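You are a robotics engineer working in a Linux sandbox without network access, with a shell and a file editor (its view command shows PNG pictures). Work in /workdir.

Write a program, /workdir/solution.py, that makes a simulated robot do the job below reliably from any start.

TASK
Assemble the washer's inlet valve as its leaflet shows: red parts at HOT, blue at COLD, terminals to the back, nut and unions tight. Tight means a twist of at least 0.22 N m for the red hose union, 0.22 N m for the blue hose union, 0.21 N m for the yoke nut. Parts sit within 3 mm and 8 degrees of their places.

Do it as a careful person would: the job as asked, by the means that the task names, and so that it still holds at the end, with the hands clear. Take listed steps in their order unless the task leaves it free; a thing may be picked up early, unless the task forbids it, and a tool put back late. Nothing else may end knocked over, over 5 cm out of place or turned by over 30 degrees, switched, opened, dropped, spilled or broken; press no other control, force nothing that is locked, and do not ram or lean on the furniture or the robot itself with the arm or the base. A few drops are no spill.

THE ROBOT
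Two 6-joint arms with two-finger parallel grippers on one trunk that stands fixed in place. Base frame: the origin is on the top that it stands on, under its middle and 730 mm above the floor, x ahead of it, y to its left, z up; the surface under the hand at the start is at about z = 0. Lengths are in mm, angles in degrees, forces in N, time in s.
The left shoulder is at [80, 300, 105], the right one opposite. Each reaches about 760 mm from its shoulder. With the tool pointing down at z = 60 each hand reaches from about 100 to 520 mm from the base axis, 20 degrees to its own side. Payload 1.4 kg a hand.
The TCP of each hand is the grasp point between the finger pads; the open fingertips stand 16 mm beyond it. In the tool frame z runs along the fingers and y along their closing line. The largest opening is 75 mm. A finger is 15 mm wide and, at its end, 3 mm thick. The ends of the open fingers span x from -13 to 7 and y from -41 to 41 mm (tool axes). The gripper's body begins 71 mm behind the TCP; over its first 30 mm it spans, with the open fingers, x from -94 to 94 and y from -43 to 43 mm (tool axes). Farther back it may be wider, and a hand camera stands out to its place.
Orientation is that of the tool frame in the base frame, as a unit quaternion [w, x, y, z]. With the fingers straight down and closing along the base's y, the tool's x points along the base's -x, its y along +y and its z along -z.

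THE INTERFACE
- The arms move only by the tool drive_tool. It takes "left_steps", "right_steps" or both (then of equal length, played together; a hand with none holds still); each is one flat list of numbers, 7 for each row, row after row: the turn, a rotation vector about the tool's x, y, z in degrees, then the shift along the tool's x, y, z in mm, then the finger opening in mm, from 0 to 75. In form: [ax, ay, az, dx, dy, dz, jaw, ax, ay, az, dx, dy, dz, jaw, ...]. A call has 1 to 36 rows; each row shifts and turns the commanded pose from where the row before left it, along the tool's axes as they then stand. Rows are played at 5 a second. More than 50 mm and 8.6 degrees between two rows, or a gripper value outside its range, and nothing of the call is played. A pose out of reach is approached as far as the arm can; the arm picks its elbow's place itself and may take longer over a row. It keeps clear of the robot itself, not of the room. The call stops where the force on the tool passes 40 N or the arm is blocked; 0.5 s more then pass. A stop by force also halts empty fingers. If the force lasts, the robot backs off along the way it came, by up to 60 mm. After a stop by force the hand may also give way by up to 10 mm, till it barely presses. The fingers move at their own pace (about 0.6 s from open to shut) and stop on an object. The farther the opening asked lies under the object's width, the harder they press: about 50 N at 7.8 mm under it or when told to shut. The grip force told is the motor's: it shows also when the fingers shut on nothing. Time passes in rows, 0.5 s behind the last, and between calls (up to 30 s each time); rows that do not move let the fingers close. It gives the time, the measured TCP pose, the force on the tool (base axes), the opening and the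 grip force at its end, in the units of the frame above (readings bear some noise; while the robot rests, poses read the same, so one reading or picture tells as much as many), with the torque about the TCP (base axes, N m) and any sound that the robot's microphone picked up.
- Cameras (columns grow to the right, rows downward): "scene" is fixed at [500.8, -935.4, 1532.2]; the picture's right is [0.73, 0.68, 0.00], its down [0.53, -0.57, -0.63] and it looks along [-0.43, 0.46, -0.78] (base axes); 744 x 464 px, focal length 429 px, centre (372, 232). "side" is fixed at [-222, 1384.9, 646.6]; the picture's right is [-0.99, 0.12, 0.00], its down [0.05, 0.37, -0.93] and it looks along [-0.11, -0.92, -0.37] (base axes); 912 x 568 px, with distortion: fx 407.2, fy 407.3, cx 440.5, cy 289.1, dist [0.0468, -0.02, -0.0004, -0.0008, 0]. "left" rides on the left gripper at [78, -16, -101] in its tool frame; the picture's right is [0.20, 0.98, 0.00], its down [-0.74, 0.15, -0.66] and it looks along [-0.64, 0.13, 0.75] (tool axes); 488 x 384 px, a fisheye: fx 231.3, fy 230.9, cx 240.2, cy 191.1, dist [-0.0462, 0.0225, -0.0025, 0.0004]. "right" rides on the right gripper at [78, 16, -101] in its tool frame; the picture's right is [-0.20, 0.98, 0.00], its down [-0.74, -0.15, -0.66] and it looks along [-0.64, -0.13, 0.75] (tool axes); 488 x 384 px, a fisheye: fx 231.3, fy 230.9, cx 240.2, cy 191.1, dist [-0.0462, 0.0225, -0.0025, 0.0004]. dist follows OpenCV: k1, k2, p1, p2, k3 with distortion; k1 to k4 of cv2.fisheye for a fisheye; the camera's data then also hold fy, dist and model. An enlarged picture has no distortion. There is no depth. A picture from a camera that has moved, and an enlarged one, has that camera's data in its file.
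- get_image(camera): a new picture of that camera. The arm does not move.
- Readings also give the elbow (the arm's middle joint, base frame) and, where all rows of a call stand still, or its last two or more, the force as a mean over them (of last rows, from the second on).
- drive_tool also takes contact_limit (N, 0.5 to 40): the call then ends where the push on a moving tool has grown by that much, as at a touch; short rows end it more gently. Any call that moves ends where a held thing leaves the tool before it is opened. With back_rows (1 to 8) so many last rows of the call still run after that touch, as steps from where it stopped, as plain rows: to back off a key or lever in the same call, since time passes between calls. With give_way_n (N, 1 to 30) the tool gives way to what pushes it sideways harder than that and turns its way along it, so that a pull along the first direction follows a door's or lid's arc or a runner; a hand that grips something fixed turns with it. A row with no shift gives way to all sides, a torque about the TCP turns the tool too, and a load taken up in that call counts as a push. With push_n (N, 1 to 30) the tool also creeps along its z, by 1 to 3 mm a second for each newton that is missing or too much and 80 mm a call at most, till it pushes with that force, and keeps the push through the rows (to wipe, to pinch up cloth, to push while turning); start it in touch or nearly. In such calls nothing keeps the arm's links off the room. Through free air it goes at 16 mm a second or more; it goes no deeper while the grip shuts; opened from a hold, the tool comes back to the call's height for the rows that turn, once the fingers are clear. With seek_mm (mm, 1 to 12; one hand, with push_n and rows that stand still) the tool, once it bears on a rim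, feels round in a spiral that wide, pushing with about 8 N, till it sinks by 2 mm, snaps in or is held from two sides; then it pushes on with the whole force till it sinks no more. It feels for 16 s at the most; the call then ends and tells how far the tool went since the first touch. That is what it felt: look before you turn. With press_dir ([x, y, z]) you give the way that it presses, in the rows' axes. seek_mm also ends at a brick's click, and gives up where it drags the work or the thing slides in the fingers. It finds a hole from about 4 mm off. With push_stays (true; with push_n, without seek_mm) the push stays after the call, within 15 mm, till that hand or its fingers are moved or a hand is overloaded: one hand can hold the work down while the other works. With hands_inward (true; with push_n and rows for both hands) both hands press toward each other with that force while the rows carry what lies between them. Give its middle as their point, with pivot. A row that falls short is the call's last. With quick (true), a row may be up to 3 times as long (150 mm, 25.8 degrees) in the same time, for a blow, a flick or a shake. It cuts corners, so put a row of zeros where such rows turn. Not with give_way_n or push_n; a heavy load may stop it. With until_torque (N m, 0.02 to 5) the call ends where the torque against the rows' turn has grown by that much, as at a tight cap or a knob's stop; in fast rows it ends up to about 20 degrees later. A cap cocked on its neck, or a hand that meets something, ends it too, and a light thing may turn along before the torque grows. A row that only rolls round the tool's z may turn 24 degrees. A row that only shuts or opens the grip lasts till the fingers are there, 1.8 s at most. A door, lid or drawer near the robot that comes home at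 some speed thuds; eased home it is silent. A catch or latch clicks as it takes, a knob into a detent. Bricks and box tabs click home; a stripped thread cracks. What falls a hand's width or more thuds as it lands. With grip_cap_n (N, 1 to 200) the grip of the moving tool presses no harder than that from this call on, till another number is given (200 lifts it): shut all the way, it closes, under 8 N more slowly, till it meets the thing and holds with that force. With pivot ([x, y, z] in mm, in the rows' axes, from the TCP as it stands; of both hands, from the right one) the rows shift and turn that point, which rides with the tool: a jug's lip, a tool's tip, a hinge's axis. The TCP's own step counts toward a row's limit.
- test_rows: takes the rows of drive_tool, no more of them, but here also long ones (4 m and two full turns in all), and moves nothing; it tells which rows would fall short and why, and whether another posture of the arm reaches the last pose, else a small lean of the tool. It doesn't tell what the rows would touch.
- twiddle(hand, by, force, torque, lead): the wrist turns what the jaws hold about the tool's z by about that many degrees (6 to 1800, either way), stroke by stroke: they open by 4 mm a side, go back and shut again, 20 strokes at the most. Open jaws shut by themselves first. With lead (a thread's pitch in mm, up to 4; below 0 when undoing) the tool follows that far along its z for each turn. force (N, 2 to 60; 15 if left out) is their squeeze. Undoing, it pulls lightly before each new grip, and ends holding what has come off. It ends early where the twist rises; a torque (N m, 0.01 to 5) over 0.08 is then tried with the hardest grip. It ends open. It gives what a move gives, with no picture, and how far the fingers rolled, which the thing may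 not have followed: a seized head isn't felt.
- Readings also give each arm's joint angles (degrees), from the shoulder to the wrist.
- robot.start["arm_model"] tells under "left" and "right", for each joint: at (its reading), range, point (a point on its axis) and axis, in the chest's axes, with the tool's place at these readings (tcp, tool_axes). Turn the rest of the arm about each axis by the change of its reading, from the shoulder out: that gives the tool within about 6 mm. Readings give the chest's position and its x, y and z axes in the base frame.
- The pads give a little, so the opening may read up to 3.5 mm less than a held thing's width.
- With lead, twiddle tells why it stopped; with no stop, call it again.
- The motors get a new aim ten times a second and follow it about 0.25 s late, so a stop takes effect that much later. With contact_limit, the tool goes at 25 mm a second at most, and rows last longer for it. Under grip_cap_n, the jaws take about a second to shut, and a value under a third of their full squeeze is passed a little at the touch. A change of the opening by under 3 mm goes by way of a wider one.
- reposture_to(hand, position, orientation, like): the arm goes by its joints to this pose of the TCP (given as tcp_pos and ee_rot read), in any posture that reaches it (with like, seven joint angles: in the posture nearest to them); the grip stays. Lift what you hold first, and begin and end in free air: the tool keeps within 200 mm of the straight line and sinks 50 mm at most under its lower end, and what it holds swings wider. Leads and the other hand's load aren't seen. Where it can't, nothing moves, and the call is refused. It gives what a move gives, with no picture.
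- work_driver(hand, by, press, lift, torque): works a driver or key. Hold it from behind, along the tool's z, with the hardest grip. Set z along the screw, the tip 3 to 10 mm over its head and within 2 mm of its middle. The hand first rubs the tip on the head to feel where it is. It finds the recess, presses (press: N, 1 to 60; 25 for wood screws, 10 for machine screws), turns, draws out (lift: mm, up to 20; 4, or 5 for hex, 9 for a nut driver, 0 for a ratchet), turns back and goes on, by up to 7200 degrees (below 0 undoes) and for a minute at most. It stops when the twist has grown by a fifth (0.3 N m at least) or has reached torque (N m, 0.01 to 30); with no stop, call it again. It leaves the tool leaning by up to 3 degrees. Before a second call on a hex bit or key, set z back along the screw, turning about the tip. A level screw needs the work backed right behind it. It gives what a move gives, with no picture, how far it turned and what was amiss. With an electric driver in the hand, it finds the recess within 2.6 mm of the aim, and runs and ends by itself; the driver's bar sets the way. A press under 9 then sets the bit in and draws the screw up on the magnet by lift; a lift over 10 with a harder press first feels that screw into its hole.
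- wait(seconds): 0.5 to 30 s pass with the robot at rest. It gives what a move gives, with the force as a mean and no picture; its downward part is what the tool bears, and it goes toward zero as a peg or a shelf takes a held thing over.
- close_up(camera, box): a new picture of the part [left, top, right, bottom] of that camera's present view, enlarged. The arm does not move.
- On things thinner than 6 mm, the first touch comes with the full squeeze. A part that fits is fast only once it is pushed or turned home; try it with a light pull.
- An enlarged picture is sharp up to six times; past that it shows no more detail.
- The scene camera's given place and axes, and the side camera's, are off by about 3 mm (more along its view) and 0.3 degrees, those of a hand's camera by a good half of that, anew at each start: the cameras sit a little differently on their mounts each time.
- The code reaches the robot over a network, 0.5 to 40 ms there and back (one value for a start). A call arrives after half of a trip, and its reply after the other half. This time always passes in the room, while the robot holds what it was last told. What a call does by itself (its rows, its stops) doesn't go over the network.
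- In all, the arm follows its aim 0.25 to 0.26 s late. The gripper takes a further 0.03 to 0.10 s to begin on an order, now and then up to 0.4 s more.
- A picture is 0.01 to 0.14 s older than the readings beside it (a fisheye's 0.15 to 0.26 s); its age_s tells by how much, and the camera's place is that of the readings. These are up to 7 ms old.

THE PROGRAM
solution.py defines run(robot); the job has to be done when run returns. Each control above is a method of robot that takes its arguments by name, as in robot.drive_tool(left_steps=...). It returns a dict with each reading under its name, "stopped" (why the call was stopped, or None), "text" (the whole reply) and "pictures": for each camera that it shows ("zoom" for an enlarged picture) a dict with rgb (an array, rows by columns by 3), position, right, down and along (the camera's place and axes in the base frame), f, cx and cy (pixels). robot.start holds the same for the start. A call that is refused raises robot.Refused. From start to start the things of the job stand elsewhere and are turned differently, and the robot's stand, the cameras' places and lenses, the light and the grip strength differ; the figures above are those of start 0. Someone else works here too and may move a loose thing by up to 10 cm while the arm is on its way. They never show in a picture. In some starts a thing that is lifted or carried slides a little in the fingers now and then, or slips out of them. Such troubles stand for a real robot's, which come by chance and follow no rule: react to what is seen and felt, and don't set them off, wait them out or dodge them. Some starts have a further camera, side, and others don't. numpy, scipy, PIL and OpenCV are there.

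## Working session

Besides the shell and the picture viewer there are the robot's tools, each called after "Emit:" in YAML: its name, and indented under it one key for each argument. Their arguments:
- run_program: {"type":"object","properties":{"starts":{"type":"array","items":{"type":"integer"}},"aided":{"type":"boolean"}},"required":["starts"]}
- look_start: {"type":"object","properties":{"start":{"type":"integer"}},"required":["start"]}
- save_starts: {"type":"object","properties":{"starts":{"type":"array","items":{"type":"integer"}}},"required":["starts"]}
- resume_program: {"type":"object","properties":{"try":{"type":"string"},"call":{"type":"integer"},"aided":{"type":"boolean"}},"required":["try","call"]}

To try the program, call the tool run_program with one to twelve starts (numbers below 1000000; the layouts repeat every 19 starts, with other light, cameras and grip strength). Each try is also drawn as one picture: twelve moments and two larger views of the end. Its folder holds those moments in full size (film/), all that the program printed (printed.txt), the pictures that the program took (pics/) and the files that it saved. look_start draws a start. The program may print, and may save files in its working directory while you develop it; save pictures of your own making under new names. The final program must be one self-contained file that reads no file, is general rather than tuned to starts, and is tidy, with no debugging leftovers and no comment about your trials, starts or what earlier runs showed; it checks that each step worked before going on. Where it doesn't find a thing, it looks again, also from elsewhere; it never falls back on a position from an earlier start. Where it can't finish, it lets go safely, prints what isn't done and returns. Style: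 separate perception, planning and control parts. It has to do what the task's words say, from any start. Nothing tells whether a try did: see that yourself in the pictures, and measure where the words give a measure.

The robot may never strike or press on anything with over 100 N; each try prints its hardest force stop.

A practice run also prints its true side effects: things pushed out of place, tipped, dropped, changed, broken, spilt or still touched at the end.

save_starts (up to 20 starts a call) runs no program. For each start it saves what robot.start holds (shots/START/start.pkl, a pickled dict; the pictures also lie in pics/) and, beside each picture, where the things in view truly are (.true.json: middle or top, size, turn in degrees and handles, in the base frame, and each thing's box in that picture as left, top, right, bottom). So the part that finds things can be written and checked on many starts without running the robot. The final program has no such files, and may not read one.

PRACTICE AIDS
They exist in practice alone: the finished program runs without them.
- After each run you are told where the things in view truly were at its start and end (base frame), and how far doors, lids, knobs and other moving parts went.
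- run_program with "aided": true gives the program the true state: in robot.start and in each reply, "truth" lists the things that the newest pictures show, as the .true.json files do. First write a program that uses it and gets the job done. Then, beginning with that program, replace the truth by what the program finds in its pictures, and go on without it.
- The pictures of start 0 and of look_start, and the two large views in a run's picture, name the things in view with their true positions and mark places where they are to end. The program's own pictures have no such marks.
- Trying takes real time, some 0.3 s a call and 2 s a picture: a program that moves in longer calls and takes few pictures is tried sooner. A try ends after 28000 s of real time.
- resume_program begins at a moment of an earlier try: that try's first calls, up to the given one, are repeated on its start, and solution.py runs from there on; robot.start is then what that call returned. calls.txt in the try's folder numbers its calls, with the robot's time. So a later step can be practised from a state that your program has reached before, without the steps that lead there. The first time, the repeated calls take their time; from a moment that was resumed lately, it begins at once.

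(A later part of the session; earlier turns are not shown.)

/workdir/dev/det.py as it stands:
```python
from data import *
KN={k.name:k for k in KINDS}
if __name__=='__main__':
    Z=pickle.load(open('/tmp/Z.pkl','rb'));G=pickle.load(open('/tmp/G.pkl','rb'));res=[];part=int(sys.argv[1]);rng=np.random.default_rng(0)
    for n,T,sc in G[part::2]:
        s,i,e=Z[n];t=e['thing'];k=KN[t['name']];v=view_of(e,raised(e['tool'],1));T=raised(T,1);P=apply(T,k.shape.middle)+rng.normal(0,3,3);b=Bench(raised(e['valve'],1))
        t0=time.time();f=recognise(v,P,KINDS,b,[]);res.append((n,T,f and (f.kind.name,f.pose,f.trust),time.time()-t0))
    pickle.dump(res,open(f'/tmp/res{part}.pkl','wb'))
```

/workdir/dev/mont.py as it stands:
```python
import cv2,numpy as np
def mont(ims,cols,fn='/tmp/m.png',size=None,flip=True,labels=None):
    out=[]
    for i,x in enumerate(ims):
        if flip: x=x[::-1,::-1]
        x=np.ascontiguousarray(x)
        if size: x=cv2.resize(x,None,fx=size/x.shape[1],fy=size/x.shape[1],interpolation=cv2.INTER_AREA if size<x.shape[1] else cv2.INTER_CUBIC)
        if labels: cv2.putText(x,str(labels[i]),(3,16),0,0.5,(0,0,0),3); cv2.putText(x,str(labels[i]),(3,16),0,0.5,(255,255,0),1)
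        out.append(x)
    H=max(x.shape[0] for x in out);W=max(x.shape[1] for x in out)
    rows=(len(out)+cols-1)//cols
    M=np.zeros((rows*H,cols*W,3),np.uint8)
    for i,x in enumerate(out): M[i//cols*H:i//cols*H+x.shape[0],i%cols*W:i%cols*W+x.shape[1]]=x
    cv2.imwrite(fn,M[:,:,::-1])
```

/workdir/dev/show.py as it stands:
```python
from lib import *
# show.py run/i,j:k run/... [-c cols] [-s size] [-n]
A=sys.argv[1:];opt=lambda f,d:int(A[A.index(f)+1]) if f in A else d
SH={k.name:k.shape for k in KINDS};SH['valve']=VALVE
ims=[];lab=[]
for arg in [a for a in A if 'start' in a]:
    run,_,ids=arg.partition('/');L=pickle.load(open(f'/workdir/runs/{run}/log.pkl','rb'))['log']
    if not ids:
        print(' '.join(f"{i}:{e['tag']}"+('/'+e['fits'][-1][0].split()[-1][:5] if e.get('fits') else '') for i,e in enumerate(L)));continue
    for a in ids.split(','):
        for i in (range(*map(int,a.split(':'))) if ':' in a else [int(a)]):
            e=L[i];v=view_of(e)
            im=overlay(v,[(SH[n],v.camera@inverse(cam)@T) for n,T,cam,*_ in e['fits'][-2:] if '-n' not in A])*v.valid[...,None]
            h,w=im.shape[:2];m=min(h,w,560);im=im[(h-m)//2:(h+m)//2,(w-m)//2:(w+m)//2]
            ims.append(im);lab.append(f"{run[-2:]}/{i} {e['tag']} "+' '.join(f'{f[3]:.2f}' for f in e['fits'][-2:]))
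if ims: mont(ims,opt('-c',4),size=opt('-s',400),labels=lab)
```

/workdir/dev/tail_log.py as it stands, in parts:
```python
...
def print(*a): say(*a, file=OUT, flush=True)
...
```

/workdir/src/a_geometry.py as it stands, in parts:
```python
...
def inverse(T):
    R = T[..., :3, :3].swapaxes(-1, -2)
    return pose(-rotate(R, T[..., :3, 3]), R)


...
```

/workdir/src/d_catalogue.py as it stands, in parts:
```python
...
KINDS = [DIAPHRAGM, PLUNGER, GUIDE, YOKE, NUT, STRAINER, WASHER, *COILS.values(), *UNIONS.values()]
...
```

```bash
cd /workdir; sed -n 240,345p runs/026_start5/out.txt | cut -c1-150 | grep -v "anchor left"
```

```text
    anchor right 145 [-0.03 -0.04 -0.08  0.16 -0.39 -0.11] 
    fit insert plunger guide [145, 144] 0.63 [-0.1  -0.03  0.1   0.02 -0.08  0.31]
     line insert [ 0.19 -0.31 -0.23 -0.22 -0.14 -0.46] F [2.  2.9 0.7] M [-0.02  0.02 -0.08] w 21.8 ff 31.0
     line insert [ 0.11 -0.53 -0.03 -0.33 -0.15 -0.02] F [4.6 4.4 2.2] M [-0.04  0.03 -0.03] w 21.8 ff 31.4
     line insert [-0.37  0.22  0.2   0.24 -0.08 -0.01] F [3.9 3.3 1.5] M [-0.05  0.02  0.  ] w 21.8 ff 31.9
     line insert [ 1.3   2.    2.71  0.39 -0.42  0.03] F [-4.5 -4.9 -2.5] M [ 0.02 -0.02  0.01] w 21.8 ff 30.9
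      [289] stopped: touch
     line insert [-0.44 -1.2  10.38  0.62 -0.51  0.04] F [-3.7 -4.4 -1.2] M [-0.02 -0.01 -0.03] w 21.8 ff 31.6
     press [-0.3   0.18 -0.88] F [-1.9 -2.2  6. ] M [ 0.05 -0.01 -0.01] w 21.8 ff 31.5
    anchor right 147 [ 1.39 -0.27  1.22 -0.07  0.11  0.01] 
    fit insert plunger guide [147, 146] 0.73 [-0.26  0.02  0.17  0.13 -0.03  0.  ]
     line insert [-0.11  0.66 -3.4  -0.11  0.28  0.06] F [-2.6 -3.6 -1.9] M [ 0.01 -0.04  0.  ] w 21.8 ff 31.4
     line insert [-0.36 -0.55 -1.7  -0.33  0.26 -0.04] F [2.5 3.3 0.8] M [0.01 0.04 0.01] w 21.8 ff 31.0
     line insert [ 0.51 -1.31 -0.27 -0.2   0.27 -0.09] F [3.3 4.1 1.2] M [-0.02  0.   -0.01] w 21.8 ff 31.0
     line insert [-0.3  -0.26  0.57  0.08 -0.39  0.15] F [3.7 4.2 3.7] M [0.   0.05 0.04] w 21.8 ff 31.2
      [297] stopped: touch
     line insert [-0.08 -1.13 11.57  0.48 -0.81 -0.04] F [-0.5  0.   2.8] M [-0.01  0.08 -0.04] w 21.8 ff 30.8
     press [-0.02  0.18 -0.68] F [-2.1 -2.7  5. ] M [ 0.02  0.02 -0.01] w 21.8 ff 31.1
    anchor right 149 [ 0.37 -0.74  0.2   0.1   0.19 -0.06] 
    fit insert plunger guide [149, 148] 0.73 [-0.01 -0.01  0.03  0.01 -0.   -0.02]
     line insert [ 0.22  0.02 -3.92 -0.22  0.2   0.09] F [-1.8 -2.6 -0.7] M [ 0.03 -0.03  0.  ] w 21.8 ff 31.1
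     line insert [ 0.27  0.39  0.78 -0.13  0.21  0.13] F [-3.5 -4.  -1.6] M [ 0.03 -0.05  0.02] w 21.8 ff 31.2
     line insert [-0.99 -0.75 -0.97  0.04 -0.1  -0.1 ] F [3.5 3.2 3.8] M [-0.01  0.05  0.01] w 21.8 ff 31.3
     line insert [ 0.16 -0.49  0.12  0.04 -0.1   0.  ] F [-3.3 -3.2 -1.2] M [0.02 0.   0.03] w 21.8 ff 31.3
      [305] stopped: touch
     line insert [ 0.27 -1.18 11.52  0.57 -0.62 -0.03] F [-1.8 -1.4  1.5] M [0.01 0.02 0.  ] w 21.8 ff 31.8
     press [-0.21 -0.31 -0.77] F [-3.9 -5.3  4.1] M [ 0.06 -0.04 -0.02] w 21.8 ff 31.2
    anchor right 151 [ 0.02  0.33  0.14 -0.05 -0.06  0.07] 
    fit insert plunger guide [151, 150] 0.73 [-0.05  0.01  0.02  0.03  0.02 -0.08]
     line insert [-0.28  0.32 -4.21 -0.27  0.27  0.2 ] F [-4.9 -4.6 -1.1] M [-0.04 -0.04  0.03] w 21.8 ff 31.6
     line insert [ 0.16 -0.42 -2.09 -0.22  0.05 -0.12] F [2.9 1.8 0. ] M [-0.05 -0.02 -0.02] w 21.8 ff 31.3
     line insert [ 0.    0.45  0.41 -0.1  -0.05  0.02] F [ 0.  -2.3 -1.1] M [-0.05 -0.02  0.03] w 21.8 ff 31.0
     line insert [ 0.55 -0.19  0.62 -0.1  -0.05  0.  ] F [4.9 3.4 3.9] M [-0.04  0.03 -0.01] w 21.8 ff 31.4
     line insert [ 0.09 -0.59  9.83  0.53 -0.44 -0.  ] F [ 1.1 -0.1 15.7] M [ 0.06  0.02 -0.02] w 21.8 ff 31.8
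     press [-0.11  0.32  0.79] F [-3.  -4.1  7.3] M [ 0.06 -0.05 -0.06] w 21.8 ff 30.9
    anchor right 153 [ 0.41 -0.26  0.32 -0.01 -0.05 -0.17] 
    fit insert plunger guide [153, 152] 0.75 [ 0.04  0.02 -0.06  0.04  0.09  0.01]
     line insert [ 0.27  0.47 -4.62 -0.12  0.2   0.03] F [-3.5 -4.7 -0.8] M [ 0.01 -0.02  0.  ] w 21.8 ff 31.0
     line insert [ 0.81  0.45 -0.43 -0.21  0.2  -0.13] F [-3.4 -3.8 -2.1] M [-0.04 -0.04  0.01] w 21.8 ff 31.2
     line insert [-0.12 -0.09 -0.42 -0.13  0.31  0.13] F [4.6 3.4 2.9] M [0.02 0.01 0.01] w 21.8 ff 31.3
      [320] stopped: touch
     line insert [-1.01 -0.63 11.76  0.83 -0.82 -0.09] F [-0.8 -2.   3.1] M [-0.02  0.    0.02] w 21.8 ff 31.3
     press [ 0.29 -0.02 -0.48] F [-1.4 -1.2  6.6] M [ 0.02 -0.03  0.  ] w 21.8 ff 30.9
    anchor right 155 [ 0.03 -0.4  -0.4   0.    0.12  0.08] 
    fit insert plunger guide [155, 154] 0.75 [-0.06 -0.01  0.09 -0.02 -0.08 -0.13]
     line insert [ 0.4  -0.7  -3.41  0.03  0.03 -0.04] F [-2.6 -4.1 -1.2] M [ 0.   -0.03 -0.01] w 21.8 ff 31.3
     line insert [ 0.35  0.67 -0.02  0.11  0.05  0.13] F [-2.6 -3.5 -0.8] M [ 0.02 -0.04  0.01] w 21.8 ff 31.1
     line insert [-0.08  1.06  0.76 -0.03  0.14  0.09] F [-2.1 -2.  -0.4] M [ 0.03 -0.03 -0.01] w 21.8 ff 31.0
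     line insert [-0.54 -0.36  0.08 -0.11  0.02 -0.13] F [0.9 1.1 3.7] M [ 0.    0.01 -0.01] w 21.8 ff 31.1
     line insert [-0.41 -0.86  9.32  0.28 -0.4   0.07] F [-1.   1.1 17.5] M [ 0.   -0.06 -0.06] w 21.8 ff 31.5
     press [0.11 0.22 0.77] F [-2.5 -2.1 10.4] M [-0.01 -0.02 -0.03] w 21.8 ff 31.3
    anchor right 157 [-0.28  0.51  0.92  0.05 -0.22 -0.03] 
    fit insert plunger guide [157, 156] 0.74 [ 0.08  0.02 -0.07  0.03  0.05  0.  ]
     line insert [ 0.07 -0.53 -4.56 -0.14  0.06 -0.17] F [-4.3 -4.5  0.6] M [ 0.01 -0.09  0.01] w 21.8 ff 31.8
     line insert [ 0.14  0.25 -2.   -0.32  0.28  0.19] F [-3.9 -4.6 -1. ] M [ 0.06 -0.04 -0.01] w 21.8 ff 31.6
      [334] stopped: touch
     line insert [-0.58 -0.68 12.83  0.26 -0.45 -0.14] F [-4.2 -3.9 -1.1] M [-0.01  0.    0.01] w 21.8 ff 31.3
     press [-0.21 -0.01 -0.78] F [-0.7  0.2  6.8] M [ 0.01 -0.05  0.01] w 21.8 ff 31.1
plunger guide at COLD: it does not go in
      [339] stopped: touch
     line set_down [-0.02 -0.18  8.34 -0.1   0.08  0.11] F [-0.7 -1.9 -0.3] M [-0.01 -0.03  0.04] w 21.8 ff 31.1
     press [-0.02  0.42 -0.52] F [-1.7 -2.2  2.7] M [ 0.04 -0.04  0.01] w 21.8 ff 31.3
    recognise 159 [275. -25.  22.] ('plunger guide', array([255.4, -28.3,  13.4]), 0, 0.69) 0.3s
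   survey done; missing [] 17 call 345 t 442.4 real 760 cpu 152 pics 160
== plunger guide at COLD call 345 t 442.4 real 760 cpu 152 pics 160
   plan left final at [255. -28.  13.] tilt 0 lean 20 stroke 0.0 [-59.  17. 103.  42.   1.   3.] [-40.  30.  76.  60. -12. -38.]
    recognise 160 [255. -28.  36.] ('plunger guide', array([255.4, -29.3,  12.3]), 0, 0.76) 0.2s
    recognise 161 [287. -32.  22.] None 8.9s
   plan left final at [255. -29.  12.] tilt 0 lean 20 stroke 0.0 [-59.  17. 103.  41.   2.   3.] [-40.  30.  76.  60. -12. -38.]
    fit pick plunger guide [162] 0.74 [-0.12  0.05  0.08 -0.18  0.1   0.1 ]
     line pick [-0.1  -0.34  0.09 -0.1  -0.17 -0.13] F [-1.1 -0.5  2.2] M [ 0.03  0.   -0.03] w 51.0 ff 0.1
     shut F [-0.5 -0.3  0.3] M [ 0.02  0.01 -0.02] w 21.8 ff 31.5
    fit check_load plunger guide [163] 0.77 [ 0.21  0.04  0.37  0.12 -0.22  0.62]
    anchor right 164 [-0.54 -0.67 -0.05 -0.36 -0.16  0.06] 
    fit check_base plunger [165, 164] 0.65 [ 0.07  0.4   0.62 -0.61 -0.24 -0.09]
    anchor right 166 [ 0.13  0.12 -0.71 -0.    0.12 -0.01] 
    fit insert plunger guide [167, 166] 0.68 [-0.23 -0.05  0.18 -0.04 -0.04  0.58]
     line insert [-0.95 -0.13  2.03 -0.   -0.29  0.09] F [-0.9  0.5 -0.3] M [ 0.02  0.   -0.01] w 21.8 ff 31.3
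     line insert [ 1.19 -0.24 -0.78 -0.04  0.06  0.23] F [-3.6  1.9 -2.1] M [ 0.03  0.02 -0.03] w 21.8 ff 31.2
     line insert [ 0.68  0.09  0.21 -0.04  0.06 -0.  ] F [ 0.3 -1.   0.5] M [0.03 0.04 0.  ] w 21.8 ff 30.8
     line insert [-0.52  0.12 -1.13  0.19  0.29  0.04] F [ 2.4 -3.5  1.5] M [ 0.02  0.   -0.02] w 21.8 ff 30.6
     line insert [ 0.09  0.18  2.41 -0.13 -0.07 -0.18] F [ 3.6 -2.8  6.6] M [ 0.08 -0.01  0.04] w 21.8 ff 31.5
     press [-0.11  0.12 -0.38] F [ 0.2 -0.9  6.7] M [ 0.07 -0.02  0.  ] w 21.8 ff 31.6
    anchor right 168 [ 0.36  0.17  0.21 -0.04 -0.12 -0.04] 
    fit insert plunger guide [169, 168] 0.78 [-0.1   0.02  0.1   0.03 -0.11  0.21]
    anchor right 170 [ 0.01 -0.03  0.07  0.02  0.02  0.  ] 
    fit install plunger guide [171, 170] 0.74 [ 1.05  0.37  0.42  0.08 -0.43  0.89]
   seated at [ 1.05  0.37  0.42 -0.15 -0.44 61.65]
    TRUE [('plunger guide', [398.0, 111.0, 71.0], -127.0, 0, [48.0, 94.0]), ('plunger guide', [400.0, 30.0, 71.0], -62.0, 0, [48.0, 94.0]), ('valve bo
== coil at HOT call 374 t 485.9 real 808 cpu 166 pics 172
   plan right staging at [ 533. -248.    0.] tilt 0 lean 15 stroke 0.0 [  7.  44.  64.  59.  -5. -22.] [ 55.   1. 121.  46.  -9. -33.]
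    recognise 172 [ 526. -252.   17.] ('red coil', array([ 533.9, -249.2,   -3.1]), 0, 0.72) 1.4s
   plan right staging at [ 534. -249.   -3.] tilt 0 lean 15 stroke 0.0 [  6.  44.  64.  59.  -5. -23.] [ 56.   1. 121.  46.  -8. -33.]
    fit pick red coil [173] 0.61 [-1.31  0.05  1.4   0.27  0.06 -0.33]
     line pick [-0.22 -0.46 -2.3  -0.31 -0.12  0.36] F [ 5.4 -0.4  0.3] M [-0.07  0.02  0.  ] w 65.7 ff 0.1
```

```bash
cd /workdir; sed -n 85,112p runs/026_start16/out.txt | cut -c1-170; echo; sed -n 304,325p runs/026_start16/out.txt | cut -c1-170;  echo; sed -n 128,165p runs/026_start4/out.txt | cut -c1-170
```

```text
== diaphragm at COLD call 133 t 207.8 real 370 cpu 117 pics 84
   plan right final at [ 582. -306.    1.] tilt 0 lean 25 stroke 0.0 [-2. 45. 65. 45. -2. -3.] [ 32.  37.  69.  56. -17. -39.]
    recognise 84 [ 582. -306.    8.] ('diaphragm', array([ 581.2, -310.3,    0.9]), 0, 0.84) 0.2s
   plan right final at [ 581. -310.    1.] tilt 0 lean 25 stroke 0.0 [-2. 45. 65. 46. -2. -3.] [ 33.  37.  68.  56. -18. -39.]
    fit pick diaphragm [85] 0.03 [ 1.1   0.63 -0.33 -0.06  0.37 -0.95]
diaphragm at COLD: it is not where it was
    recognise 87 [ 607. -368.   22.] ('diaphragm', array([ 612. , -373.2,    0.7]), 0, 0.84) 0.2s
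   survey done; missing [] 16 call 145 t 224.5 real 391 cpu 119 pics 88
== diaphragm at COLD call 145 t 224.5 real 391 cpu 119 pics 88
   plan right final at [ 612. -373.    1.] tilt 0 lean 30 stroke 0.0 [-9. 50. 59. 43. -3. -4.] [ 33.  30.  81.  42. -14. -24.]
    recognise 88 [ 612. -373.    8.] ('diaphragm', array([ 609.9, -373.3,    1.5]), 0, 0.85) 0.2s
   plan right final at [ 610. -373.    2.] tilt 0 lean 30 stroke 0.0 [-9. 49. 59. 43. -3. -4.] [ 33.  30.  81.  42. -14. -24.]
    fit pick diaphragm [89] 0.58 [-2.   -1.46  1.58  0.19  0.13 -1.36]
     line pick [ 0.05  1.68  0.11  0.14 -0.08  0.  ] F [ 7.5 -1.8  0.6] M [0.03 0.04 0.03] w 44.1 ff 0.0
     line pick [-0.65  0.67  0.21  0.17 -0.11 -0.11] F [ 6.1 -0.5 -0.5] M [ 0.04 -0.01 -0.01] w 44.1 ff 0.1
     line pick [-0.05 -0.03  0.21  0.17 -0.22 -0.11] F [-1.2  0.4 -0.5] M [-0.01 -0.01  0.01] w 44.1 ff 0.0
     shut F [-1.8  0.9  0.2] M [ 0.03  0.   -0.01] w 14.7 ff 26.3
    fit check_load diaphragm [90] 0.73 [ 2.27 -0.48 -0.14 -1.02 -0.52 -0.33]
diaphragm at COLD: there is no clear way
      [161] stopped: touch
     line set_down [ 0.19 -0.22  6.87 -0.05 -0.02 -0.07] F [ 0.2 -0.9  0.9] M [-0.03  0.02  0.02] w 14.7 ff 26.4
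     press [ 1.02 -0.1  -0.31] F [-2.  -1.4  5. ] M [-0.03 -0.01 -0.03] w 14.7 ff 26.5
    recognise 92 [271.  -7.  22.] ('diaphragm', array([266.2,  -9.3,  13.3]), 0, 0.81) 0.2s
   survey done; missing [] 16 call 167 t 255.5 real 428 cpu 123 pics 93
== diaphragm at COLD call 167 t 255.5 real 428 cpu 123 pics 93
   plan right final at [266.  -9.  13.] tilt 0 lean 15 stroke 0.0 [ 68.  22. 101.  59.  14. -83.] [ 25.  44.  61.  73. -16. 101.]
    recognise 93 [266.  -9.  21.] ('diaphragm', array([264.7, -10.6,  12.9]), 0, 0.84) 0.2s
   plan right final at [265. -11.  13.] tilt 0 lean 15 stroke 0.0 [ 68.  22. 102.  58.  14. -83.] [ 25.  44.  61.  73. -16. 101.]

== yoke call 354 t 487.1 real 794 cpu 179 pics 169
yoke: there is no way to take it
    recognise 170 [274. 140.  22.] ('coil yoke', array([276.8,  99.5,  15.7]), 1, 0.61) 4.0s
   survey done; missing [] 16 call 360 t 495.7 real 806 cpu 184 pics 171
== yoke call 360 t 495.7 real 806 cpu 184 pics 171
   plan left final at [277.  99.  16.] tilt 1 lean 30 stroke 0.0 [-35.  -1. 129.  33.  26.  49.] [-30.  36.  63.  63.  28.  54.]
    recognise 171 [277.  99.  20.] ('coil yoke', array([276.3,  99.7,  20.8]), 0, 0.76) 2.2s
   plan left final at [276. 100.  21.] tilt 0 lean 30 stroke 0.0 [-34.  -2. 129.  34.  27.  50.] [-30.  36.  63.  63.  28.  54.]
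    fit pick coil yoke [172] 0.79 [-0.82  0.41 -0.22  0.23  0.17  0.12]
     line pick [ 0.48 -0.73 -0.26 -0.19 -0.   -0.55] F [-2.   1.3  0.2] M [-0.01  0.   -0.02] w 53.9 ff 0.0
     line pick [-0.   -0.22 -0.52  0.2  -0.12 -0.02] F [ 1.7 -0.2  0.1] M [ 0.    0.02 -0.06] w 53.9 ff 0.0
     shut F [ 0.2  0.3 -0.8] M [0.01 0.02 0.  ] w 25.5 ff 27.3
    fit check_load coil yoke [173] 0.72 [ 0.35 -2.28 -0.7  -0.41 -0.53 -0.46]
    anchor right 174 [ 0.82  2.04  1.99  0.34 -0.07 -0.01] 
    anchor left 175 [-0.48 -0.42 -1.05  0.34  0.36 -0.26] 
    fit insert coil yoke [175, 174] 0.53 [-0.01  0.7   0.36  0.02  0.87  0.18]
     line insert [ 0.51 -0.2   0.12  0.02 -0.16 -0.27] F [ 7.6 -3.9  0. ] M [0.01 0.03 0.02] w 25.5 ff 27.8
     line insert [ 1.18 -0.55 -1.32 -0.32  0.01 -0.23] F [ 5.  -2.6  1.5] M [0.08 0.03 0.04] w 25.5 ff 27.3
     line insert [-1.   -0.85  1.   -0.09  0.12 -0.09] F [ 4.6 -1.5  0.6] M [0.03 0.02 0.  ] w 25.5 ff 27.7
     line insert [ 0.17  0.08  0.41 -0.06  0.03  0.18] F [-1.3 -0.7 -2.2] M [-0.04  0.02 -0.03] w 25.5 ff 27.8
     line insert [ 0.18 -0.15  2.67 -0.24  0.01  0.11] F [ 3.3 -2.6  5.1] M [ 0.16  0.11 -0.01] w 25.5 ff 27.7
     press [-0.01  0.11 -0.53] F [ 3.2 -1.5  7.7] M [0.19 0.11 0.  ] w 25.5 ff 27.6

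    anchor left 96 [-0.    0.    1.52 -0.19 -0.08  0.  ] VALVE MOVED [-1.66  0.28  0.    0.    0.   -0.12]
    anchor right 97 [-1.66  0.3   0.02 -0.03 -0.02 -0.12] 
    fit insert plunger [97, 96] 0.6 [-0.34  0.18  0.19  0.28 -0.03 -0.  ]
     line insert [ 0.45  0.07  1.15  0.12 -0.14 -0.05] F [0.7 0.5 0.4] M [-0.01  0.02 -0.04] w 8.7 ff 32.3
     line insert [ 0.2   0.02  0.08  0.15 -0.04 -0.12] F [-5.4 -3.7 -1. ] M [-0.01  0.    0.  ] w 8.7 ff 32.0
      [180] stopped: touch
     line insert [ 0.48 -1.87  4.24 -0.07 -0.11 -0.02] F [2.6 2.  0.3] M [0.   0.04 0.01] w 8.7 ff 32.6
     press [-0.05  0.02 -4.84] F [2.3 1.2 7.9] M [-0.09  0.1  -0.02] w 8.7 ff 31.9
    anchor left 98 [ 0.34 -0.73 -0.46 -0.02 -0.11  0.  ] 
    anchor right 99 [ 0.47  2.29  2.8   0.27 -0.2   0.2 ] 
    fit insert plunger [99, 98] 0.67 [-0.52 -0.02  0.14 -0.16  0.62  0.  ]
    anchor left 100 [-0.18  0.31  0.09  0.01  0.07  0.03] 
    anchor right 101 [-0.66 -0.03 -0.41 -0.11 -0.02  0.08] 
    fit install plunger [101, 100] 0.64 [ 0.6   0.72  0.01  0.31  0.32 -0.13]
   seated at [  0.6    0.72   0.01   0.11   0.45 -60.2 ]
    TRUE [('plunger', [450.0, -39.0, 62.0], -148.0, 0, [48.0, 76.0])]
== plunger at COLD call 187 t 284.2 real 469 cpu 126 pics 102
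   plan right final at [ 514. -236.   13.] tilt 0 lean 10 stroke 0.0 [  20.   39.   73.   60.    8. -100.] [ 14.  30.  79.  66. -12.  92.]
    recognise 102 [ 514. -236.   27.] ('plunger', array([ 538.9, -245. ,   51.4]), 94, 0.41) 0.8s
    recognise 103 [ 511. -231.   22.] None 9.2s
    recognise 104 [ 481. -224.   22.] None 3.8s
   plan right staging at [ 539. -245.   51.] tilt 94 lean 75 stroke 0.0 [  6.  28.  84.  41. -18. -80.] [ 15.   3. 135.  38. -37.  89.]
   plan right staging at [ 539. -245.   51.] tilt 94 lean 75 stroke 0.0 [  6.  28.  84.  41. -18. -80.] [ 15.   3. 135.  38. -37.  89.]
    recognise 105 [ 538. -259.   50.] None 1.7s
plunger at COLD: it is not where it was
    recognise 107 [ 521. -234.   22.] ('plunger', array([ 512.9, -234.4,   11.9]), 0, 0.67) 0.2s
   survey done; missing [] 16 call 199 t 313.9 real 517 cpu 143 pics 108
== plunger at COLD call 199 t 313.9 real 517 cpu 143 pics 108
   plan right final at [ 513. -234.   12.] tilt 0 lean 20 stroke 0.0 [12. 33. 79. 42.  2. 11.] [26. 21. 89. 45.  2. 13.]
    recognise 108 [ 513. -234.   26.] ('plunger', array([ 511.9, -235.5,   11.3]), 0, 0.7) 0.2s
   plan right final at [ 512. -235.   11.] tilt 0 lean 20 stroke 0.0 [11. 33. 80. 42.  2. 11.] [26. 21. 89. 45.  2. 13.]
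    fit pick plunger [109] 0.71 [-0.68  1.79  0.18  0.01 -0.08  3.27]
     line pick [ 0.48 -0.64  0.78 -0.03 -0.11 -0.4 ] F [0.4 0.8 0.8] M [-0.03  0.04 -0.01] w 37.8 ff 0.1
     line pick [ 0.39 -0.62  0.31  0.01  0.01  0.18] F [-2.9 -1.2 -0.8] M [-0.01  0.   -0.04] w 37.8 ff 0.1
     shut F [2.  0.1 0.7] M [0.   0.01 0.02] w 8.6 ff 34.1
    fit check_load plunger [110] 0.63 [ 0.91  0.01 -0.11 -0.07  0.47 -0.23]
    anchor left 111 [-0.87 -0.54  0.88 -0.02 -0.15 -0.13] 
    anchor right 112 [-1.15  3.04 -0.05 -0.24  0.05  0.16] 
```

```bash
cd /workdir; export OMP_NUM_THREADS=1 OPENBLAS_NUM_THREADS=1; rm -f /tmp/m.png; python3 dev/show.py 026_start4/102,103 026_start12/147,196 -c 4 -s 400; cat dev/w9.py
```

```text
from det import *
ims=[];lab=[]
for arg in sys.argv[1:]:
    run,i=arg.split('/');e=pickle.load(open(f'/workdir/runs/{run}/log.pkl','rb'))['log'][int(i)]
    up=VALVE_TOP-e['valve'][2,3];v=view_of(e,raised(e['tool'],up));b=Bench(raised(e['valve'],up));P=e['args'][0]
    known=[(KN[a].shape,raised(T,up)) for a,T,st in e['things'] if tilt(T)<10]
    t0=time.time();f=recognise(v,P,[KN[k] for k in e['kinds']],b,known,e['hints'])
    im=overlay(v,known+[(BOARD,b.board)],1,(255,0,0))
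    if f:
        im2=overlay(v,[(f.kind.shape,f.pose)]);m=(im2==(0,255,0)).all(-1);im[m]=im2[m]
    cv2.circle(im,tuple(map(int,v.project(P))),4,(255,255,0));ims.append(im);lab.append(f'{arg[4:]} {time.time()-t0:.0f}s '+(f'{f.kind.name} {f.trust:.2f} z{f.pose[2,3]:.0f} t{tilt(f.pose):.0f}' if f else ''))
mont(ims,4,size=430,labels=lab)
```

View /tmp/m.png

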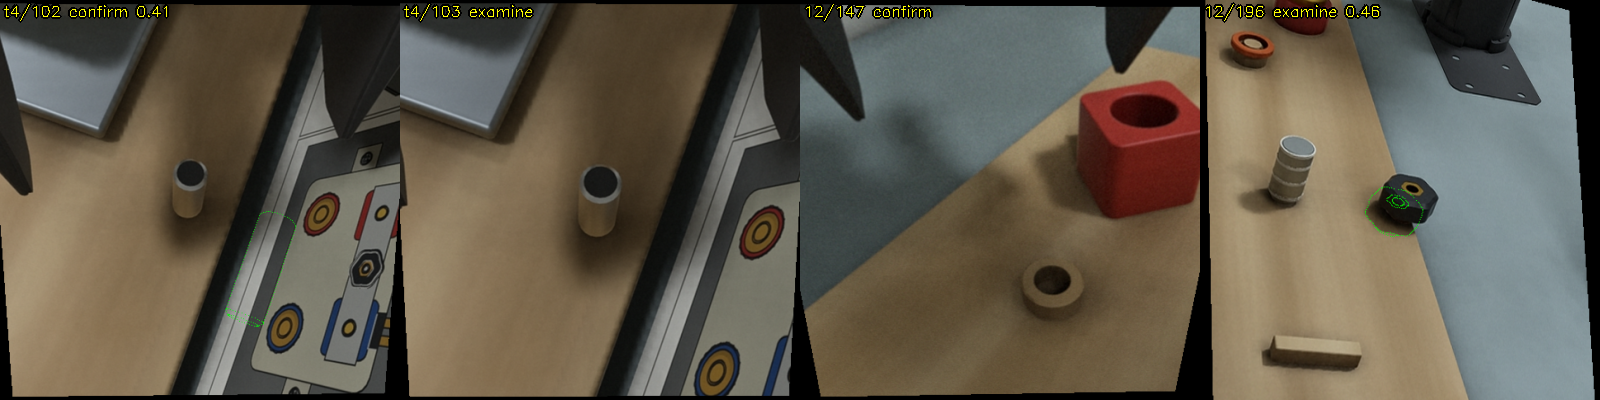

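```bash
cd /workdir; grep -n "stopped" runs/026_start4/out.txt | grep -v "touch\|torque grew" | cut -c1-200; n=$(grep -n "slipped out" runs/026_start4/out.txt | head -1 | cut -d: -f1); sed -n "$((n-22)),$((n+14))p" runs/026_start4/out.txt | cut -c1-170
```

```text
947:      [980] stopped: stopped in row 2 (right hand): the force on the tool passed its limit at 41 N (the readings are from after the
1022:      [1022] stopped: stopped in row 2 (right hand): the force on the tool passed its limit at 43 N (the readings are from after the
    anchor left 292 [-0.06 -0.03  0.06 -0.01 -0.01  0.04] 
    anchor right 293 [ 0.06 -1.14  0.67 -0.02 -0.19  0.08] 
    fit install red hose union [293, 292] 0.64 [ 0.01 -0.06  3.08 -0.24  0.08 -0.92]
hose union at HOT: it does not sit in its place
    anchor left 294 [-0.01  0.05  0.01  0.03  0.03  0.  ] 
    anchor right 295 [ 2.    2.3  -0.53  0.37 -0.34 -0.08] 
    fit find_again red hose union [295, 294] 0.65 [ 0.04 -0.15  3.05 -0.26  0.09  2.46]
== hose union at HOT call 974 t 1446.6 real 2053 cpu 326 pics 296
   plan right final at [381. -55.  61.] tilt 0 lean 10 stroke 180 [40. 30. 75. 60. -2.  3.] [ 42.  30.  76.  70. -12. -91.]
    anchor left 296 [-0.01 -0.05  0.   -0.03 -0.05  0.  ] 
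    anchor right 297 [-0.49 -0.58  0.03  0.04  0.03 -0.25] 
     line screw [-6.84 -6.04 12.75 -0.8   0.59 -0.13] F [-3.1 -2.6 21.2] M [ 0.08 -0.19 -0.03] w 53.6 ff 0.1
     line screw [-7.21 -7.42  5.98 -2.05  1.2  -0.29] F [-6.6 -5.  29.1] M [ 0.28 -0.41  0.02] w 53.2 ff 0.1
      [980] stopped: stopped in row 2 (right hand): the force on the tool passed its limit at 41 N (the readings are from after the
      [980] drive_tool stops so far: 1, the hardest at 41 N
     line screw [-6.58 -7.36 13.7  -1.29  0.19 -0.46] F [-2.2  1.3 17.6] M [ 0.02 -0.25  0.01] w 52.8 ff 0.0
      [981] drive_tool stops so far: 1, the hardest at 41 N
     line screw [-7.79 -8.28  6.11 -1.85  1.11 -0.47] F [-5.8 -3.  27.9] M [ 0.2  -0.36 -0.02] w 53.8 ff 0.1
      [982] drive_tool stops so far: 1, the hardest at 41 N
     shut F [-3.2 -1.3 26.7] M [-0.23  0.13  0.07] w 33.6 ff 27.1
      [983] stopped: stopped in row 3 (right hand): the torque grew by the amount asked; the commanded pose is now the measured one
      [983] drive_tool stops so far: 1, the hardest at 41 N
hose union at HOT: it slipped out of the fingers
      [984] drive_tool stops so far: 1, the hardest at 41 N
      [985] drive_tool stops so far: 1, the hardest at 41 N
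      [986] drive_tool stops so far: 1, the hardest at 41 N
    anchor left 298 [ 0.09  0.03 -0.02  0.04  0.05 -0.05] 
    anchor right 299 [-0.54  1.88  0.86 -0.05 -0.39  0.18] 
    fit find_again red hose union [299, 298] 0.64 [ 0.04 -0.16  3.08 -0.29  0.11 -1.37]
== hose union at HOT call 988 t 1463.2 real 2075 cpu 329 pics 300
   plan right final at [381. -55.  61.] tilt 0 lean 10 stroke 180 [40. 30. 74. 60. -2. -1.] [ 42.  30.  75.  69. -12. -91.]
      [989] drive_tool stops so far: 1, the hardest at 41 N
    anchor left 300 [ 0.   -0.04 -0.03 -0.02 -0.03 -0.02] 
    anchor right 301 [-1.69 -0.52  0.11  0.02  0.26 -0.42] 
      [992] drive_tool stops so far: 1, the hardest at 41 N
     line screw [-2.08 -1.58 -0.73 -0.07  0.2  -0.03] F [-0.3 -0.5 -1.3] M [ 0.01  0.02 -0.05] w 54.0 ff 0.1
      [993] drive_tool stops so far: 1, the hardest at 41 N
```

```bash
cd /workdir; grep -n "plan " runs/026_start4/out.txt | tail -9 | cut -c1-160; cat dev/lib.py | head -40; cat > dev/w10.py <<'E'
from lib import *
L=pickle.load(open('/workdir/runs/026_start4/log.pkl','rb'))['log']
KN={k.name:k for k in KINDS}
for i in (297,301):
    e=L[i];V=e['valve'];T=inverse(V)@e['tool'];print(i,T.round(2),e['opening'],e['q'].round())
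    print([(a,(inverse(V)@P)[:3,3].round(1)) for a,P,st in e['things'] if 'union' in a])
E
cd dev; python3 w10.py
```

```text
700:   plan right final at [ 339. -425.   12.] tilt 1 lean 10 stroke 180 [-19.  12. 112.  46. -10. -54.] [ 42.  29.  76.  69. -12. -91.]
702:   plan right final at [ 335. -425.   10.] tilt 1 lean 10 stroke 180 [-24.  11. 113.  46.   7.  61.] [ 42.  30.  76.  69. -12. -91.]
784:   plan right final at [381. -55.  61.] tilt 0 lean 10 stroke 180 [40. 30. 74. 60. -1.  7.] [ 42.  30.  75.  70. -12. -91.]
825:   plan right final at [381. -55.  61.] tilt 0 lean 10 stroke 180 [40. 30. 75. 60. -1.  7.] [ 42.  30.  76.  70. -12. -91.]
869:   plan right final at [381. -55.  61.] tilt 0 lean 15 stroke 180 [40. 25. 82. 52. -1.  7.] [ 39.  31.  74.  71. -17. -93.]
915:   plan right final at [381. -55.  61.] tilt 0 lean 15 stroke 180 [40. 25. 82. 52. -0.  7.] [ 39.  31.  74.  71. -17. -93.]
942:   plan right final at [381. -55.  61.] tilt 0 lean 10 stroke 180 [40. 30. 75. 60. -2.  3.] [ 42.  30.  76.  70. -12. -91.]
964:   plan right final at [381. -55.  61.] tilt 0 lean 10 stroke 180 [40. 30. 74. 60. -2. -1.] [ 42.  30.  75.  69. -12. -91.]
1014:   plan right final at [381. -55.  61.] tilt 0 lean 10 stroke 180 [40. 30. 74. 60. -1.  7.] [ 42.  30.  75.  70. -12. -91.]
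import sys,pickle,os,time,glob,json
for f in sorted(glob.glob('/workdir/src/*.py')): exec(compile(open(f).read(),f,'exec'))
from mont import *
np.set_printoptions(precision=2,suppress=True,linewidth=170)
def load_start(s): return pickle.load(open(f'/workdir/shots/{s%19}/start.pkl','rb'))
class FakeRobot:
    def __init__(s,n): s.start=load_start(n)
def overlay(view,items,scale=1,col=(0,255,0)):
    im=cv2.resize(view.rgb,None,fx=scale,fy=scale,interpolation=cv2.INTER_CUBIC)
    for shape,T in items:
        for u in view.outline(shape,T,3/scale/view.scale(T[:3,3]))[1]:
            x,y=np.round((u+.5)*scale-.5).astype(int); im[y,x]=col
    return im
def truth(s):
    out={}
    for f in glob.glob(f'/workdir/shots/{s%19}/pics/*.true.json'):
        for t in json.load(open(f))['things']: out[(t['name'],tuple(t['centre']))]=t
    return list(out.values())
def load_log(name):
    D=pickle.load(open(glob.glob(f'/workdir/runs/{name}*/log.pkl')[0],'rb'))
    return D
def view_of(e,tool=None):
    d=dict(e['data']);d['rgb']=cv2.imdecode(d['rgb'],1)
    tool=e['tool'] if tool is None else tool
    return View.enlarged(d,tool@e['mount'],[(fingers(e['opening'],0.5),tool),(PALM,tool)])
def recalibrate(D):
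    class F: pass
    cal=Calibration();S=D['sightings'];cal.sightings=list(S[:-1]);cal.valve=D['valve']
    side,q,seen,w=S[-1];f=F();f.pose=cal.tool(side,q)@seen;f.information=w.T@w*4
    cal.learn(side,q,f);return cal
def ortho(views,V,z,xs,ys,res=1.0):
    X,Y=np.meshgrid(np.arange(*xs,res),np.arange(*ys,res),indexing='ij')
    P=apply(V,np.stack([X.ravel(),Y.ravel(),0*X.ravel()],1));P[:,2]=z
    best=np.zeros(len(P));out=np.zeros((len(P),3),np.uint8)
    for v in views:
        ok=v.shows(P);d=v.eye-P;q=ok*v.lens.f[0]/norm(d)*unit(d)[:,2]**4
        uv=np.float32(v.project(P)).reshape(*X.shape,2);im=cv2.remap(v.rgb,uv[...,0],uv[...,1],cv2.INTER_LINEAR).reshape(-1,3)
        m=q>best;out[m]=im[m];best[m]=q[m]
    im=out.reshape(*X.shape,3)[::-1,::-1].copy()
    for x in range(int(np.ceil(xs[0]/50))*50,xs[1],50):
297 [[  0.68  -0.71  -0.19 -46.57]
 [ -0.71  -0.7    0.07  28.07]
 [ -0.18   0.08  -0.98  66.81]
 [  0.     0.     0.     1.  ]] 75.0 [ 42.  29.  68.  82. -12. -90.]
[('red hose union', array([-30. ,  45. ,  13.1])), ('blue hose union', array([-164.7,  308.1,  -35.8]))]
301 [[  0.68  -0.72  -0.16 -39.2 ]
 [ -0.71  -0.69   0.1   38.01]
 [ -0.19   0.04  -0.98  66.58]
 [  0.     0.     0.     1.  ]] 75.0 [ 42.  30.  67.  80. -12. -90.]
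[('red hose union', array([-30. ,  45. ,  13.1])), ('blue hose union', array([-164.7,  308.1,  -35.8]))]
```

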